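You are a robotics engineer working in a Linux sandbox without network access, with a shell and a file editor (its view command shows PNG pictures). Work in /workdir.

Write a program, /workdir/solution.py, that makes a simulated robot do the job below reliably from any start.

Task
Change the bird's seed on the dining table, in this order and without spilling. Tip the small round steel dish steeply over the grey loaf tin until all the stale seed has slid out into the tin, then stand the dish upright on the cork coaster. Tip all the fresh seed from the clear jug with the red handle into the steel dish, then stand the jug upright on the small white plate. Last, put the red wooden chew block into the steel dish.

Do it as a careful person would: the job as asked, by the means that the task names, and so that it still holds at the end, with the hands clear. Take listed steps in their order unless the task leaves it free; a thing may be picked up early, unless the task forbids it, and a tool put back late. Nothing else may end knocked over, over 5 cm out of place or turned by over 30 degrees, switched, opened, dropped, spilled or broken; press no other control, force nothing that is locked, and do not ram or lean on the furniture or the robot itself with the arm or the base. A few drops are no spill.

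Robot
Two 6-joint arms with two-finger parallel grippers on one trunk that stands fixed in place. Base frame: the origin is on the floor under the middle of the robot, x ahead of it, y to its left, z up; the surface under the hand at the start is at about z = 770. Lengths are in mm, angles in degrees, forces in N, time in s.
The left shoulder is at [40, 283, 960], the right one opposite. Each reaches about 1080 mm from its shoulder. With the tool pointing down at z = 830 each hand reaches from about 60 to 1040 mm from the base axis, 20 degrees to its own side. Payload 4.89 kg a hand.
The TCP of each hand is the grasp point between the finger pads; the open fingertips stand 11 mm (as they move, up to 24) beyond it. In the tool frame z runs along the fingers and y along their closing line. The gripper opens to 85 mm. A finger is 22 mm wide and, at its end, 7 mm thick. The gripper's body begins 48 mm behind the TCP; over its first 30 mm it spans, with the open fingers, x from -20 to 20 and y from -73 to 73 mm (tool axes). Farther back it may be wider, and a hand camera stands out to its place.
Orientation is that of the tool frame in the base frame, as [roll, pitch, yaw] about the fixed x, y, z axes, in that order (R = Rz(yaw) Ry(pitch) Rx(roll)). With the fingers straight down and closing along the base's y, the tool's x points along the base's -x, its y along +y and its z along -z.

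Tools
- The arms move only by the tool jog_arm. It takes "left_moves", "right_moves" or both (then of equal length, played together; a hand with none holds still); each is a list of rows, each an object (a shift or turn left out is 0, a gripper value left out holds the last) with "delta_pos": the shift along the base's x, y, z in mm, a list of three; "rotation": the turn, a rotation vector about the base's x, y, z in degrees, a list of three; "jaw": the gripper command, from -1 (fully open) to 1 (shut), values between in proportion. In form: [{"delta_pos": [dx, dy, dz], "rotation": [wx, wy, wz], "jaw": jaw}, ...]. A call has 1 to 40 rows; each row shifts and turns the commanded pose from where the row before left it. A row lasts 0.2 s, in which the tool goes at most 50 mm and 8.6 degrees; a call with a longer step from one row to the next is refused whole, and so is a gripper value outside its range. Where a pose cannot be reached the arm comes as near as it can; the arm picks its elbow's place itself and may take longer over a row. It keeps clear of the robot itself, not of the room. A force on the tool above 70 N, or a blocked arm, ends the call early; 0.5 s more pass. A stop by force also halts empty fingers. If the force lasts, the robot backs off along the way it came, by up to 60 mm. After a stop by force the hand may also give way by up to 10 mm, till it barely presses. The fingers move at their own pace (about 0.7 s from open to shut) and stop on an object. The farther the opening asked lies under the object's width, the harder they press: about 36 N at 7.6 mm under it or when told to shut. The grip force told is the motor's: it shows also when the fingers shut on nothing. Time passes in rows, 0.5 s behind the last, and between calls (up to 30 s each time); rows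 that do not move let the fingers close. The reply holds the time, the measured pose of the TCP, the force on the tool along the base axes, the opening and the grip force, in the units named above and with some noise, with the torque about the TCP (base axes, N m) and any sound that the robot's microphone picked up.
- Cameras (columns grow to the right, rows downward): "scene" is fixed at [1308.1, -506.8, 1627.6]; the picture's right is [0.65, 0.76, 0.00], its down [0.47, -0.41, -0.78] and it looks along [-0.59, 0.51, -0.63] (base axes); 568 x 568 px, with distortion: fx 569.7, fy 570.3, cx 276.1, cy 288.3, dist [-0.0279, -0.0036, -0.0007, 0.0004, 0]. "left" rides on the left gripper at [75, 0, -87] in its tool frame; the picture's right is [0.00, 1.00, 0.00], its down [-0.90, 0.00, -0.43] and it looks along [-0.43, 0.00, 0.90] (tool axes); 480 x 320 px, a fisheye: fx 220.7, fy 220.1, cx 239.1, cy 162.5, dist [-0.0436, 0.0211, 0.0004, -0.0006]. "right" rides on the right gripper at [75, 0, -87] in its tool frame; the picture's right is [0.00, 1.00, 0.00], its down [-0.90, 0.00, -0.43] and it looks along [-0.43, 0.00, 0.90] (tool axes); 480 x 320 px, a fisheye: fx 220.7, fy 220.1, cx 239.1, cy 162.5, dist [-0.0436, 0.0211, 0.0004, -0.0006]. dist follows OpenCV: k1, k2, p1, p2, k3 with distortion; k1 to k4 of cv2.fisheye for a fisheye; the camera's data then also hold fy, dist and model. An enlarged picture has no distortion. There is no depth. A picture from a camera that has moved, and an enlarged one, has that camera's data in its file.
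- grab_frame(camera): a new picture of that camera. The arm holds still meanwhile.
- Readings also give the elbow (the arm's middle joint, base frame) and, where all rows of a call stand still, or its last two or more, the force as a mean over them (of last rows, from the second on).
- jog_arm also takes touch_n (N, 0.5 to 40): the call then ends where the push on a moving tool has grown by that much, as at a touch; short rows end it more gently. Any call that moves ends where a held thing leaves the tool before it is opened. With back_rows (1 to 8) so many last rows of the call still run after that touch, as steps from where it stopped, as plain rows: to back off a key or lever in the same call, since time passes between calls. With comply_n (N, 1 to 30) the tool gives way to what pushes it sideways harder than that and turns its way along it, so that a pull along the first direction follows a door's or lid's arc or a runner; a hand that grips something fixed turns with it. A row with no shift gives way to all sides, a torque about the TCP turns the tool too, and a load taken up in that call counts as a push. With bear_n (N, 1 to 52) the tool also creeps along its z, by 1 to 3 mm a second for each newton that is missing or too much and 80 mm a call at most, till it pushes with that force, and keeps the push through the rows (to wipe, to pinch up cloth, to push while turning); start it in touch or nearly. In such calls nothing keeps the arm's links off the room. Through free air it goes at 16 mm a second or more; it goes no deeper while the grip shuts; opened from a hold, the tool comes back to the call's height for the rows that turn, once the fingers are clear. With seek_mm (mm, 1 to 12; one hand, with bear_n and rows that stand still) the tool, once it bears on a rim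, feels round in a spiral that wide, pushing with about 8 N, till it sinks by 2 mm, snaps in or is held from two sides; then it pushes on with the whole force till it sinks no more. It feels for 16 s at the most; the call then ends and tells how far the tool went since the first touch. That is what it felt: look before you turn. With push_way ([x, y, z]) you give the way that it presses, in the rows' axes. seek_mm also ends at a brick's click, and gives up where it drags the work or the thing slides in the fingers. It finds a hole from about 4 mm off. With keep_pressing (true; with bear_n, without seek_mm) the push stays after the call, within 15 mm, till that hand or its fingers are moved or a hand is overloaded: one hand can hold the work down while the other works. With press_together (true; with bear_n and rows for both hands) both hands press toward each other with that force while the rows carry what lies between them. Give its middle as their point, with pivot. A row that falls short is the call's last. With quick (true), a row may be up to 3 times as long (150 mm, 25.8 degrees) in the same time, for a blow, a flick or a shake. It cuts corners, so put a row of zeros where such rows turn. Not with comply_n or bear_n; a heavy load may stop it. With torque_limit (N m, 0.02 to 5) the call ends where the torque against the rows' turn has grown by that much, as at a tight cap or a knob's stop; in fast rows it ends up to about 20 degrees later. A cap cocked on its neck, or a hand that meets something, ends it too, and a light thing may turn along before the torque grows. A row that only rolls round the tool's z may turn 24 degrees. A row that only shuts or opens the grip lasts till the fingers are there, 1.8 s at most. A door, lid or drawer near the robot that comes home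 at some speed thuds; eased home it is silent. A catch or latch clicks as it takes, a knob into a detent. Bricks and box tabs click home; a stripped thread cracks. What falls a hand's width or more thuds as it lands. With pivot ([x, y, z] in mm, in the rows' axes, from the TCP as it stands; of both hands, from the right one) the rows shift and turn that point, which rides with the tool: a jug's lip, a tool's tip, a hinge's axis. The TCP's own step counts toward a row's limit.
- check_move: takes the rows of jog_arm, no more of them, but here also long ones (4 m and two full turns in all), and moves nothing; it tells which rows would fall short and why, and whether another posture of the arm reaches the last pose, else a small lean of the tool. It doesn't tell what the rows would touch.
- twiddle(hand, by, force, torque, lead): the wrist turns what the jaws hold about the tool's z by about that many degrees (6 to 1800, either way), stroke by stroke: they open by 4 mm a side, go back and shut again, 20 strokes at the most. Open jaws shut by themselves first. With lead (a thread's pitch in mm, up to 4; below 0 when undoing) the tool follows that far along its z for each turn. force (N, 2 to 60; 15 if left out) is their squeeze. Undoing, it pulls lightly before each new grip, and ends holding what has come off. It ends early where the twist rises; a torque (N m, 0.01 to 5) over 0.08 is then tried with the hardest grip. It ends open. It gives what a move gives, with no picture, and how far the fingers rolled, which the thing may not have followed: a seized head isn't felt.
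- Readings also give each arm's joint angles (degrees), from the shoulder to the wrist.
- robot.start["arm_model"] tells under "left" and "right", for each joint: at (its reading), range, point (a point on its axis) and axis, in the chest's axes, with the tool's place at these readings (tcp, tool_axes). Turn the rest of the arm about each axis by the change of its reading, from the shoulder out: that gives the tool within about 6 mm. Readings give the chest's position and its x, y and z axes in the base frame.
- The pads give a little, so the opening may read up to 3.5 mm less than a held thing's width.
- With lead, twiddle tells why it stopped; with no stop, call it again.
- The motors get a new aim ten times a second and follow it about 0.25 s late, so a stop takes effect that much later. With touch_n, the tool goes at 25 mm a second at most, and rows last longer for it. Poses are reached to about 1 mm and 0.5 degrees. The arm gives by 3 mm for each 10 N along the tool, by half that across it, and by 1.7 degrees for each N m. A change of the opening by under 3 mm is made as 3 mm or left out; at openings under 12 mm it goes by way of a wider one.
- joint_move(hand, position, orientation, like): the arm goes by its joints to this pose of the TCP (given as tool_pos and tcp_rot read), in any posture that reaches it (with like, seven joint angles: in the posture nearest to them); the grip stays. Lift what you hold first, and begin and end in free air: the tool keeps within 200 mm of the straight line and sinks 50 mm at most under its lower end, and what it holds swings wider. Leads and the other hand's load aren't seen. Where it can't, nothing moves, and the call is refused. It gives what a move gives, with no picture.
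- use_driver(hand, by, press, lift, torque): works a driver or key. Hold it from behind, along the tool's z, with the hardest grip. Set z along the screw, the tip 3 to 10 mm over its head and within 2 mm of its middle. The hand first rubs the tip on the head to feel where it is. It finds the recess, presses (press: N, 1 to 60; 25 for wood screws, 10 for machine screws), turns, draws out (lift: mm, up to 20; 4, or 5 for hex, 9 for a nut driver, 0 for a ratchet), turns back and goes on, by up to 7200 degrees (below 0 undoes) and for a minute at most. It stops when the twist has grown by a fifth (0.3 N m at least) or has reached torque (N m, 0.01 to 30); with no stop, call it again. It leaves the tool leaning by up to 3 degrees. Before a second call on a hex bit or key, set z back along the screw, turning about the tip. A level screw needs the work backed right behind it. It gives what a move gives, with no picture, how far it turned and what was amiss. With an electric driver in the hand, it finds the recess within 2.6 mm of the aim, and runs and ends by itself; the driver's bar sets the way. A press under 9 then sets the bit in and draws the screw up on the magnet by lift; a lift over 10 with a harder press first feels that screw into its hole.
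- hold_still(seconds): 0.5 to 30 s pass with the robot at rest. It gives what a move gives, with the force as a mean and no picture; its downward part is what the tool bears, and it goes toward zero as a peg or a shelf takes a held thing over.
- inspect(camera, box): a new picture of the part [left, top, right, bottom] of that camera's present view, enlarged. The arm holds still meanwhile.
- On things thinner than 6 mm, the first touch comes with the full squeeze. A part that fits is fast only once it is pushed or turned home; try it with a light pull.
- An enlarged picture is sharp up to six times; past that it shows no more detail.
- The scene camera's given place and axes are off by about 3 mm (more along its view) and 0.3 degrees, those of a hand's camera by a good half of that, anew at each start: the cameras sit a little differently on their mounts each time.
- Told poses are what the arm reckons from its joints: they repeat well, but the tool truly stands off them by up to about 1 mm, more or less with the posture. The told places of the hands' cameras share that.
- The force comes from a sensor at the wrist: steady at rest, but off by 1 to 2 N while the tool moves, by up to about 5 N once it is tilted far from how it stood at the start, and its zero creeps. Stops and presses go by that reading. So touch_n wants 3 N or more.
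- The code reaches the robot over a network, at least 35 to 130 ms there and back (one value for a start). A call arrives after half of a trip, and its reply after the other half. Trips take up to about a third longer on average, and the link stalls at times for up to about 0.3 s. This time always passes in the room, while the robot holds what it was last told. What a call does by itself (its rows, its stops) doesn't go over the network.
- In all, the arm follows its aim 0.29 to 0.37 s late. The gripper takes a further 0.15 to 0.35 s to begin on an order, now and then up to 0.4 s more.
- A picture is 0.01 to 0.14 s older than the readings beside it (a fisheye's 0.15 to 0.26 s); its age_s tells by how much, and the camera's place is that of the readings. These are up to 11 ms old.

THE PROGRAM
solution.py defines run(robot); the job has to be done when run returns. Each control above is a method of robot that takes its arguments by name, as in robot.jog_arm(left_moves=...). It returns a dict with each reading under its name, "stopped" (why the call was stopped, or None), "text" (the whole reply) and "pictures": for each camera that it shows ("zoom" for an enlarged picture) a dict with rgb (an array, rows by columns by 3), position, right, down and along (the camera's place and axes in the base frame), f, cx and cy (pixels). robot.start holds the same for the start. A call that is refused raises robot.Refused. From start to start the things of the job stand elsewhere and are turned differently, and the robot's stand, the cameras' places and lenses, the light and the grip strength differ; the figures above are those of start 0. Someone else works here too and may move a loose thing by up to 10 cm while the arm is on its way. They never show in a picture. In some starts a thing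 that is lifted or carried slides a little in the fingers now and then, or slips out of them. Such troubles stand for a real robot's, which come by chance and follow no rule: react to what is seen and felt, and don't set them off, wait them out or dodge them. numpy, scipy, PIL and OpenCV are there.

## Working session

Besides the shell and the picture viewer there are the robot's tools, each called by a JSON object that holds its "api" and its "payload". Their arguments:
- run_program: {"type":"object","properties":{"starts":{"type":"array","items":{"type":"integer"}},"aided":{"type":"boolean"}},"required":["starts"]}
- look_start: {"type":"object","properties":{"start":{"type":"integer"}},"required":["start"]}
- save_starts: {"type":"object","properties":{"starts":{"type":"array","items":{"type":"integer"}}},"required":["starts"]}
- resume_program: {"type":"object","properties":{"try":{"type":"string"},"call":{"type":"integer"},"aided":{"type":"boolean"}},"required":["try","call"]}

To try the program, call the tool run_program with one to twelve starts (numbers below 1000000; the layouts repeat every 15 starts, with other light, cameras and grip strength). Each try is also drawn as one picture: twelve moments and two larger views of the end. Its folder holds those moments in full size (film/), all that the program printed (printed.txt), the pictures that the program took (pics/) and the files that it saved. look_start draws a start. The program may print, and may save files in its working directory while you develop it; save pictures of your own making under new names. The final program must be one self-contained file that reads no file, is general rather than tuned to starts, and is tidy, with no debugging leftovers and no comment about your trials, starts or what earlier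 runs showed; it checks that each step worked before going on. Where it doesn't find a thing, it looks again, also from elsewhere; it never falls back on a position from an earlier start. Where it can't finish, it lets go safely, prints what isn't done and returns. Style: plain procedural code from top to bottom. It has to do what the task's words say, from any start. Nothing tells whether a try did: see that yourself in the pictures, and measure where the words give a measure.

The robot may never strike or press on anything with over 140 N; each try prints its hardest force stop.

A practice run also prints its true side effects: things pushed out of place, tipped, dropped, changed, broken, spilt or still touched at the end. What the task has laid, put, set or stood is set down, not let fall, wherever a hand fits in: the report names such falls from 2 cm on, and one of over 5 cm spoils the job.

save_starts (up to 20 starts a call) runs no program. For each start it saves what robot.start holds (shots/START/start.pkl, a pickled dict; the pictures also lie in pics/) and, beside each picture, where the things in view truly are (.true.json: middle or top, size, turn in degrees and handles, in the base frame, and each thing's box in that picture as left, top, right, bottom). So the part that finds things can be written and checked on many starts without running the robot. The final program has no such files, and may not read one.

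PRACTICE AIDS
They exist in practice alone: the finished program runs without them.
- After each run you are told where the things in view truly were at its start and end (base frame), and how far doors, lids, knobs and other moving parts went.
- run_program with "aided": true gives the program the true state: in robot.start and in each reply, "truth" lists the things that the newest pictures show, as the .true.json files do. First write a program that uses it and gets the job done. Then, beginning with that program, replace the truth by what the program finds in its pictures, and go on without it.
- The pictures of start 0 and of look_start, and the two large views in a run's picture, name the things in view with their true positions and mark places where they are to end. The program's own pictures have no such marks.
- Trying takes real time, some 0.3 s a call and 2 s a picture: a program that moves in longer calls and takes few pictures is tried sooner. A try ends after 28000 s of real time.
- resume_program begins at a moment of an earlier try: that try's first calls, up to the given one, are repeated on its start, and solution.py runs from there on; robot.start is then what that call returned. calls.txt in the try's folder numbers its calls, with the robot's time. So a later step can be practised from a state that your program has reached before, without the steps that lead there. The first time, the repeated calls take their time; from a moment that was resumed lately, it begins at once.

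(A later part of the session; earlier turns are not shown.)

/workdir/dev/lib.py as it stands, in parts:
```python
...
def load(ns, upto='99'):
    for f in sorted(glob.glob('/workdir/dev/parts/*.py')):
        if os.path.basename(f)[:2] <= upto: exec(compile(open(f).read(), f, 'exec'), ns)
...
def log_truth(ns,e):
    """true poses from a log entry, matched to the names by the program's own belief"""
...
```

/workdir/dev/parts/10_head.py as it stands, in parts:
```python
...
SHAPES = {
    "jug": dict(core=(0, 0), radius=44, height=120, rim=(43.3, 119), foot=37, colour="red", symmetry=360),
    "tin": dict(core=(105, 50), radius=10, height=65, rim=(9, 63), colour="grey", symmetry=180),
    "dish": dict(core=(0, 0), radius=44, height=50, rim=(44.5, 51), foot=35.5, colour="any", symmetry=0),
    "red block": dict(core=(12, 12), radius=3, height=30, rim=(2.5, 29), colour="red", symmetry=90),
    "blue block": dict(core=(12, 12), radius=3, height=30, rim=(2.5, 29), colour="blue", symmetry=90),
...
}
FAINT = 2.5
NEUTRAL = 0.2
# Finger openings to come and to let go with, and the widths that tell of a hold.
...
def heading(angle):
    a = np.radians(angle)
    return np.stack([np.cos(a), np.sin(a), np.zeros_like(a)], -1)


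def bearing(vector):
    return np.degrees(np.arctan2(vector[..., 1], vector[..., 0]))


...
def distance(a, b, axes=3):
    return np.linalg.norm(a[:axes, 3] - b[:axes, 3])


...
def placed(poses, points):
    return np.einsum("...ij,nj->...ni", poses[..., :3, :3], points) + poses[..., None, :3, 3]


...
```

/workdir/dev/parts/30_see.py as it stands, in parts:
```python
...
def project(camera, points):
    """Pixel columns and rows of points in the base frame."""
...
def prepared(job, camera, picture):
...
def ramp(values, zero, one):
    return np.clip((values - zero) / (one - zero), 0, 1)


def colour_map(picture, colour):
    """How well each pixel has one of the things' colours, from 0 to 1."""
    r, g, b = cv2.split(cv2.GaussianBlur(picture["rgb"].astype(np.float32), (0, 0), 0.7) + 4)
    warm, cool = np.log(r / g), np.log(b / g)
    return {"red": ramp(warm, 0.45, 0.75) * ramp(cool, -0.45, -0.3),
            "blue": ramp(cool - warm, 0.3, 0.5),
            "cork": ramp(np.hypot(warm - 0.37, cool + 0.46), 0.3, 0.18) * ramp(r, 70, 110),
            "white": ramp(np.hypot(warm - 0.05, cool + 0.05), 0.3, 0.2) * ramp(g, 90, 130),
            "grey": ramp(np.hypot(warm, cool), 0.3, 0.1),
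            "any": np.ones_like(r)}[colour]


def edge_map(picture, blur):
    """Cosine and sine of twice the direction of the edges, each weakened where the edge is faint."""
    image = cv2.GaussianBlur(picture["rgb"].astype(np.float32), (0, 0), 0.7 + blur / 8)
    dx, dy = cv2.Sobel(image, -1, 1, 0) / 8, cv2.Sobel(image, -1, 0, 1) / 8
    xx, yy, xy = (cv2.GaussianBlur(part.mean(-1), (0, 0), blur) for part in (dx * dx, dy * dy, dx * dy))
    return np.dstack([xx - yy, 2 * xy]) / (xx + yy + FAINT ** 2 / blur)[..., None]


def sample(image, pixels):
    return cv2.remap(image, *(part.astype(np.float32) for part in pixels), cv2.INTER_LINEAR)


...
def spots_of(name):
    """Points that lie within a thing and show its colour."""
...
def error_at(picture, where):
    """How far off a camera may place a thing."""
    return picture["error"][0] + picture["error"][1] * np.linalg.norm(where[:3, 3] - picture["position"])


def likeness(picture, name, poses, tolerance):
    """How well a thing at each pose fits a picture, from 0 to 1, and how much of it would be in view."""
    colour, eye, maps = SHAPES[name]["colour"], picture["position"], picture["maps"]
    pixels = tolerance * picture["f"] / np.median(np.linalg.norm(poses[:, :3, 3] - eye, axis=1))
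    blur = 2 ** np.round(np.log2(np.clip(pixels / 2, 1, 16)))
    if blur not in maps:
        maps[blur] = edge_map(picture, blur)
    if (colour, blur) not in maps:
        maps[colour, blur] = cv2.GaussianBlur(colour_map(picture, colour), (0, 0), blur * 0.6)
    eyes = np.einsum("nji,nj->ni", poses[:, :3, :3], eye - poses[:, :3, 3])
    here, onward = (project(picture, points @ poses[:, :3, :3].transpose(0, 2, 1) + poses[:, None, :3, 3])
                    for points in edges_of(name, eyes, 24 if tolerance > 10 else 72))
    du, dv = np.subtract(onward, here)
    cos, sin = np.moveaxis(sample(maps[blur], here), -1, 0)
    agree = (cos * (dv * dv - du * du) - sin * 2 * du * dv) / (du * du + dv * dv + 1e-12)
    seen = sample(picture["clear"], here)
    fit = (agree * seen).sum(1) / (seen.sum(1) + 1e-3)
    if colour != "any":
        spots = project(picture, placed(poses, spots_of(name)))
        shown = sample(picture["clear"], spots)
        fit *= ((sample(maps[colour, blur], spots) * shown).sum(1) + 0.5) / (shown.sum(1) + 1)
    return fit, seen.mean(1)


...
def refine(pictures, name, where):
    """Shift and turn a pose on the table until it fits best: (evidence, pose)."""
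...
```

View /workdir/pics/m.png

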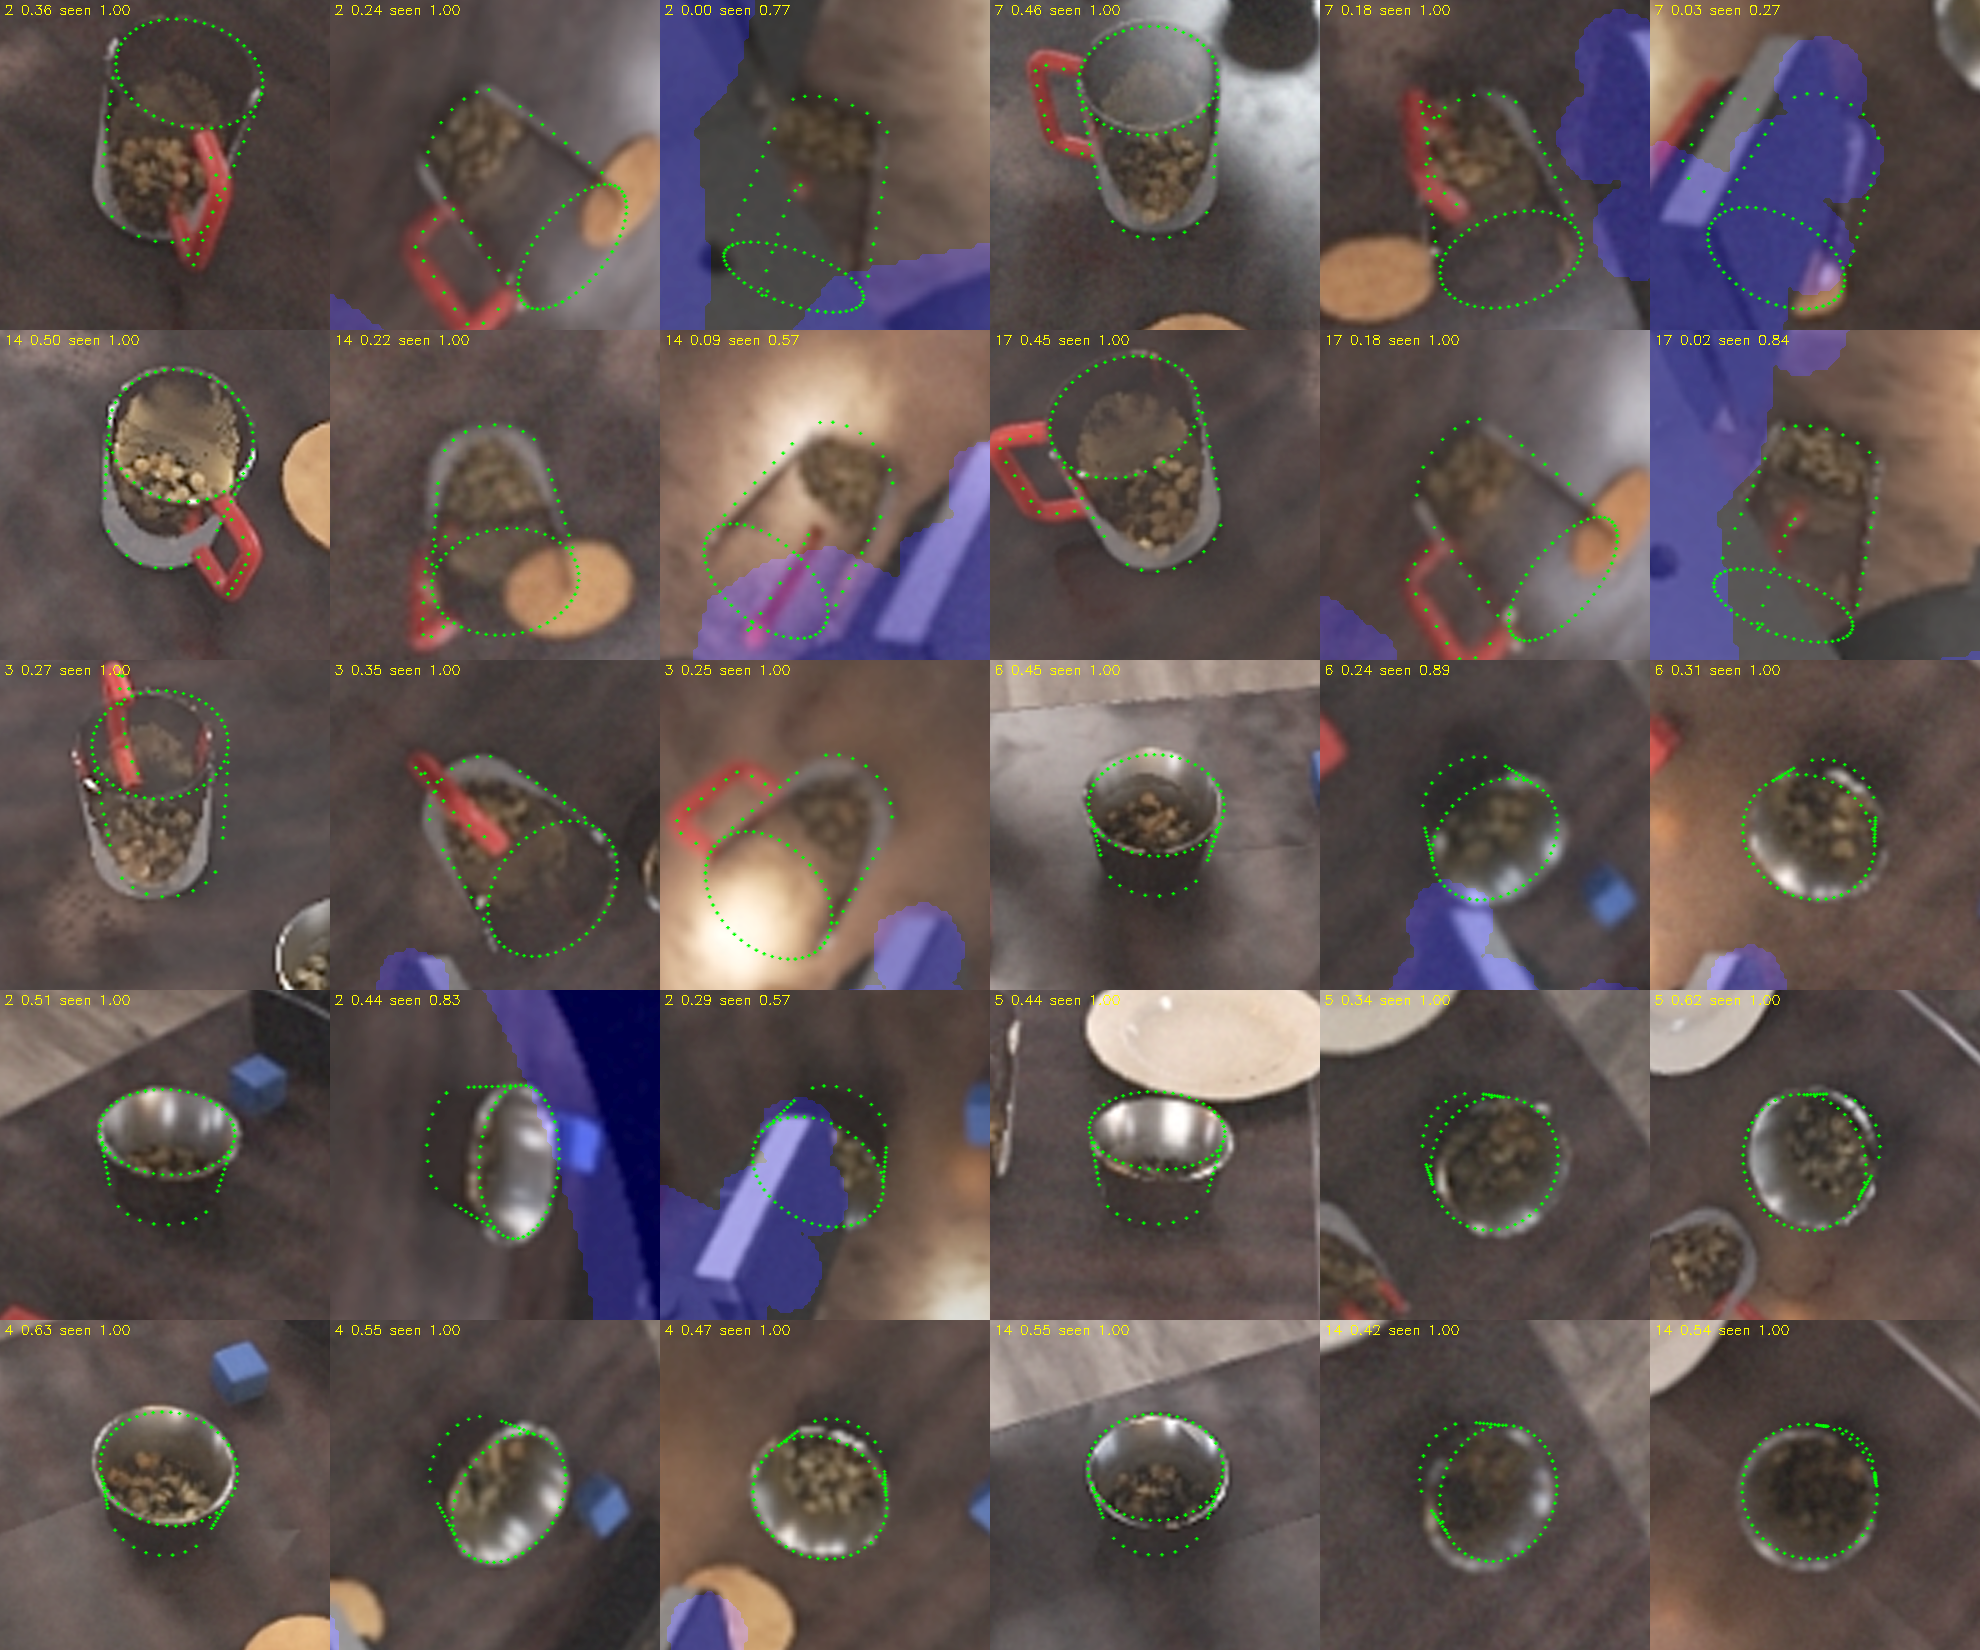

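```bash
cd /workdir && python3 - <<'E'
p='/workdir/dev/parts/30_see.py'; s=open(p).read()
s=s.replace('''    return np.dstack([xx - yy, 2 * xy]) / (xx + yy + FAINT ** 2 / blur)[..., None]
''','''    strongest = cv2.dilate(xx + yy, np.ones((int(PEAK * blur) // 2 * 2 + 1,) * 2))
    return np.dstack([xx - yy, 2 * xy]) / (np.sqrt((xx + yy) * strongest) + FAINT ** 2 / blur)[..., None]
''')
s=s.replace('''    if colour != "any":
        spots = project(picture, placed(poses, spots_of(name)))
        shown = sample(picture["clear"], spots)
        fit *= ((sample(maps[colour, blur], spots) * shown).sum(1) + 0.5) / (shown.sum(1) + 1)
    return fit, seen.mean(1)
''','''    spots = project(picture, placed(poses, spots_of(name)))
    shown = sample(picture["clear"], spots)
    tint = ((sample(maps[colour, blur], spots) * shown).sum(1) + 0.25) / (shown.sum(1) + 0.5)
    return (fit + 0.3 * (name == "jug")) * tint, seen.mean(1)
''')
s=s.replace('''    return {"red": ramp''','''    cork = ramp(np.hypot(warm - 0.37, cool + 0.46), 0.3, 0.18) * ramp(r, 70, 110)
    return {"red": ramp''').replace('''            "cork": ramp(np.hypot(warm - 0.37, cool + 0.46), 0.3, 0.18) * ramp(r, 70, 110),
''','').replace('''"any": np.ones_like(r)}''','''"cork": cork, "steel": 1 - cork}''')
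open(p,'w').write(s)
p='/workdir/dev/parts/10_head.py'; s=open(p).read()
s=s.replace('colour="any"','colour="steel"').replace('FAINT = 2.5','FAINT = 2.5\nPEAK = 5')
open(p,'w').write(s)
E
cat > dev/t18.py <<'E'
import sys; sys.path.insert(0,'dev')
from lib import *; from mont import mont
load(globals(),'40')
np.set_printoptions(precision=2,suppress=True,linewidth=200)
exec(sys.argv[1]) if len(sys.argv)>1 else 0
D={}
for run in ('010_start31','010_start41','010_start44'):
    L=pickle.load(open(f'runs/{run}/log.pkl','rb'))
    for i,e in enumerate(L[:23] if '44' in run else L):
        if e['tag'] not in('locate','survey'): continue
        tr=log_truth(globals(),e)
        for cam,p in e['pics'].items():
            p=prepared(dict(reading=e['reading']),cam,p)
            for n,T in tr.items():
                if e['held'] and e['held'][1]==n: continue
                mmpx=np.linalg.norm(T[:3,3]-p['position'])/p['f']
                if n in('coaster','plate') and any(k in tr and distance(tr[k],T)<50 for k in('dish','jug')): continue
                if likeness(p,n,T[None],4)[1][0]>0.95: D.setdefault((n,mmpx<1.3),[]).append((p,T,cam))
def one(p,n,T):
    e=p['error']; p['error']=(1.5,0); sc,W=refine([p],n,T); p['error']=e; return sc+NEUTRAL,W
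for (n,fine),l in sorted(D.items()):
    if n not in NAMES: continue
    r0,z0=SHAPES[n]['rim']
    l=l[::max(1,len(l)//14)]
    print(n,'fine' if fine else 'coarse',len(l))
    for dr in (-1,0,1,2,3):
        SHAPES[n]['rim']=(r0+dr,z0); o=[]
        for p,T,cam in l:
            fit,W=one(p,n,T); d=T[:3,3]-p['position']; h=heading(bearing(d)); el=np.arctan2(-d[2],np.hypot(*d[:2]))
            o.append((fit,(W[:3,3]-T[:3,3])@h*np.tan(el),distance(W,T)/error_at(p,T)))
        o=np.array(o); g=o[:,0]>0.25
        print('   r',round(r0+dr,1),'fit',o[g,0].mean().round(3),g.sum(),'z should be',(z0+np.median(o[g,1])).round(1),'+-',(o[g,1].std()/g.sum()**.5).round(1),'err/sigma',np.percentile(o[g,2],[50,90]))
    SHAPES[n]['rim']=(r0,z0)
E
export OMP_NUM_THREADS=1 OPENBLAS_NUM_THREADS=1; (python3 dev/t18.py "NAMES=['dish','jug','red block']" > /tmp/a.txt 2>&1 &  python3 dev/t18.py "NAMES=['tin','plate','coaster']" > /tmp/b.txt 2>&1; wait); cat /tmp/a.txt /tmp/b.txt
```

```text
dish coarse 16
   r 43.5 fit 0.47 15 z should be 59.3 +- 3.6 err/sigma [1.65 4.01]
   r 44.5 fit 0.485 15 z should be 53.8 +- 3.6 err/sigma [1.48 3.05]
   r 45.5 fit 0.476 16 z should be 52.8 +- 3.1 err/sigma [1.41 2.95]
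   r 46.5 fit 0.473 16 z should be 53.2 +- 3.2 err/sigma [1.46 3.18]
   r 47.5 fit 0.458 16 z should be 53.4 +- 3.1 err/sigma [1.46 3.02]
dish fine 14
   r 43.5 fit 0.5 14 z should be 50.9 +- 2.1 err/sigma [1.31 1.63]
   r 44.5 fit 0.592 14 z should be 54.7 +- 2.2 err/sigma [1.41 1.92]
   r 45.5 fit 0.646 14 z should be 53.7 +- 2.2 err/sigma [1.46 2.11]
   r 46.5 fit 0.596 14 z should be 53.9 +- 2.2 err/sigma [1.44 1.94]
   r 47.5 fit 0.468 14 z should be 53.3 +- 2.4 err/sigma [1.43 1.87]
jug coarse 17
   r 42.3 fit 0.587 11 z should be 124.6 +- 24.0 err/sigma [1.65 4.07]
   r 43.3 fit 0.586 11 z should be 124.5 +- 24.0 err/sigma [1.65 4.12]
   r 44.3 fit 0.578 11 z should be 124.7 +- 28.7 err/sigma [1.64 4.33]
   r 45.3 fit 0.567 11 z should be 124.1 +- 29.6 err/sigma [1.69 4.53]
   r 46.3 fit 0.55 11 z should be 124.3 +- 29.6 err/sigma [1.63 4.6 ]
jug fine 21
   r 42.3 fit 0.713 21 z should be 117.7 +- 1.5 err/sigma [1.57 2.6 ]
   r 43.3 fit 0.729 21 z should be 118.4 +- 1.5 err/sigma [1.68 2.47]
   r 44.3 fit 0.728 21 z should be 117.6 +- 1.5 err/sigma [1.53 2.35]
   r 45.3 fit 0.701 21 z should be 118.6 +- 1.5 err/sigma [1.5  2.43]
   r 46.3 fit 0.643 21 z should be 118.7 +- 1.5 err/sigma [1.48 2.59]
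red block coarse 18
   r 1.5 fit 0.514 16 z should be 25.2 +- 1.6 err/sigma [2.19 2.79]
   r 2.5 fit 0.525 16 z should be 25.2 +- 1.6 err/sigma [2.22 2.87]
   r 3.5 fit 0.519 16 z should be 24.9 +- 1.6 err/sigma [2.26 2.83]
   r 4.5 fit 0.499 16 z should be 25.2 +- 1.5 err/sigma [2.24 2.83]
   r 5.5 fit 0.469 16 z should be 25.4 +- 1.8 err/sigma [2.37 2.83]
red block fine 14
   r 1.5 fit 0.612 14 z should be 29.3 +- 2.0 err/sigma [1.43 2.  ]
   r 2.5 fit 0.672 14 z should be 28.9 +- 2.0 err/sigma [1.36 1.94]
   r 3.5 fit 0.599 14 z should be 28.6 +- 2.0 err/sigma [1.33 1.8 ]
   r 4.5 fit 0.474 14 z should be 28.4 +- 2.0 err/sigma [1.37 1.89]
   r 5.5 fit 0.434 13 z should be 28.0 +- 2.8 err/sigma [1.22 3.02]
coaster coarse 16
   r 47 fit 0.727 16 z should be 3.9 +- 2.7 err/sigma [1.62 2.89]
   r 48 fit 0.733 16 z should be 3.9 +- 2.6 err/sigma [1.62 2.94]
   r 49 fit 0.703 16 z should be 4.1 +- 2.7 err/sigma [1.67 2.61]
   r 50 fit 0.641 16 z should be 4.0 +- 2.7 err/sigma [1.68 2.22]
   r 51 fit 0.563 16 z should be 3.8 +- 2.9 err/sigma [1.71 2.32]
coaster fine 6
   r 47 fit 0.603 6 z should be 5.2 +- 3.6 err/sigma [1.25 1.96]
   r 48 fit 0.645 6 z should be 5.7 +- 3.7 err/sigma [1.23 1.96]
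   r 49 fit 0.564 6 z should be 5.6 +- 3.8 err/sigma [1.52 1.98]
   r 50 fit 0.501 5 z should be 6.6 +- 3.7 err/sigma [1.64 2.41]
   r 51 fit 0.496 4 z should be 4.6 +- 1.4 err/sigma [2.16 2.43]
plate coarse 18
   r 91 fit 0.893 18 z should be 15.4 +- 1.9 err/sigma [1.77 3.37]
   r 92 fit 0.899 18 z should be 15.6 +- 1.8 err/sigma [1.71 3.25]
   r 93 fit 0.877 18 z should be 16.6 +- 1.8 err/sigma [1.71 3.21]
   r 94 fit 0.829 18 z should be 16.6 +- 1.9 err/sigma [1.52 3.06]
   r 95 fit 0.762 18 z should be 16.6 +- 1.9 err/sigma [1.52 2.93]
plate fine 3
   r 91 fit 0.761 3 z should be 17.8 +- 2.9 err/sigma [1.35 2.17]
   r 92 fit 0.777 3 z should be 18.2 +- 2.8 err/sigma [1.26 2.06]
   r 93 fit 0.665 3 z should be 18.5 +- 2.9 err/sigma [1.42 2.03]
   r 94 fit 0.541 3 z should be 18.8 +- 3.0 err/sigma [1.67 2.41]
   r 95 fit 0.466 3 z should be 18.9 +- 3.2 err/sigma [1.34 2.01]
tin coarse 15
   r 8 fit 0.592 15 z should be 65.1 +- 1.7 err/sigma [1.46 2.95]
   r 9 fit 0.598 15 z should be 65.1 +- 1.6 err/sigma [1.46 2.89]
   r 10 fit 0.578 15 z should be 64.8 +- 1.6 err/sigma [1.29 2.99]
   r 11 fit 0.533 15 z should be 65.4 +- 1.6 err/sigma [1.25 2.87]
   r 12 fit 0.472 15 z should be 67.4 +- 1.6 err/sigma [1.35 2.56]
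tin fine 4
   r 8 fit 0.49 4 z should be 60.7 +- 0.5 err/sigma [1.72 1.76]
   r 9 fit 0.505 4 z should be 61.7 +- 0.6 err/sigma [1.75 1.87]
   r 10 fit 0.477 4 z should be 62.5 +- 0.6 err/sigma [1.72 1.82]
   r 11 fit 0.427 4 z should be 62.8 +- 0.7 err/sigma [1.86 2.17]
   r 12 fit 0.376 4 z should be 62.0 +- 0.5 err/sigma [2.2  3.54]
```

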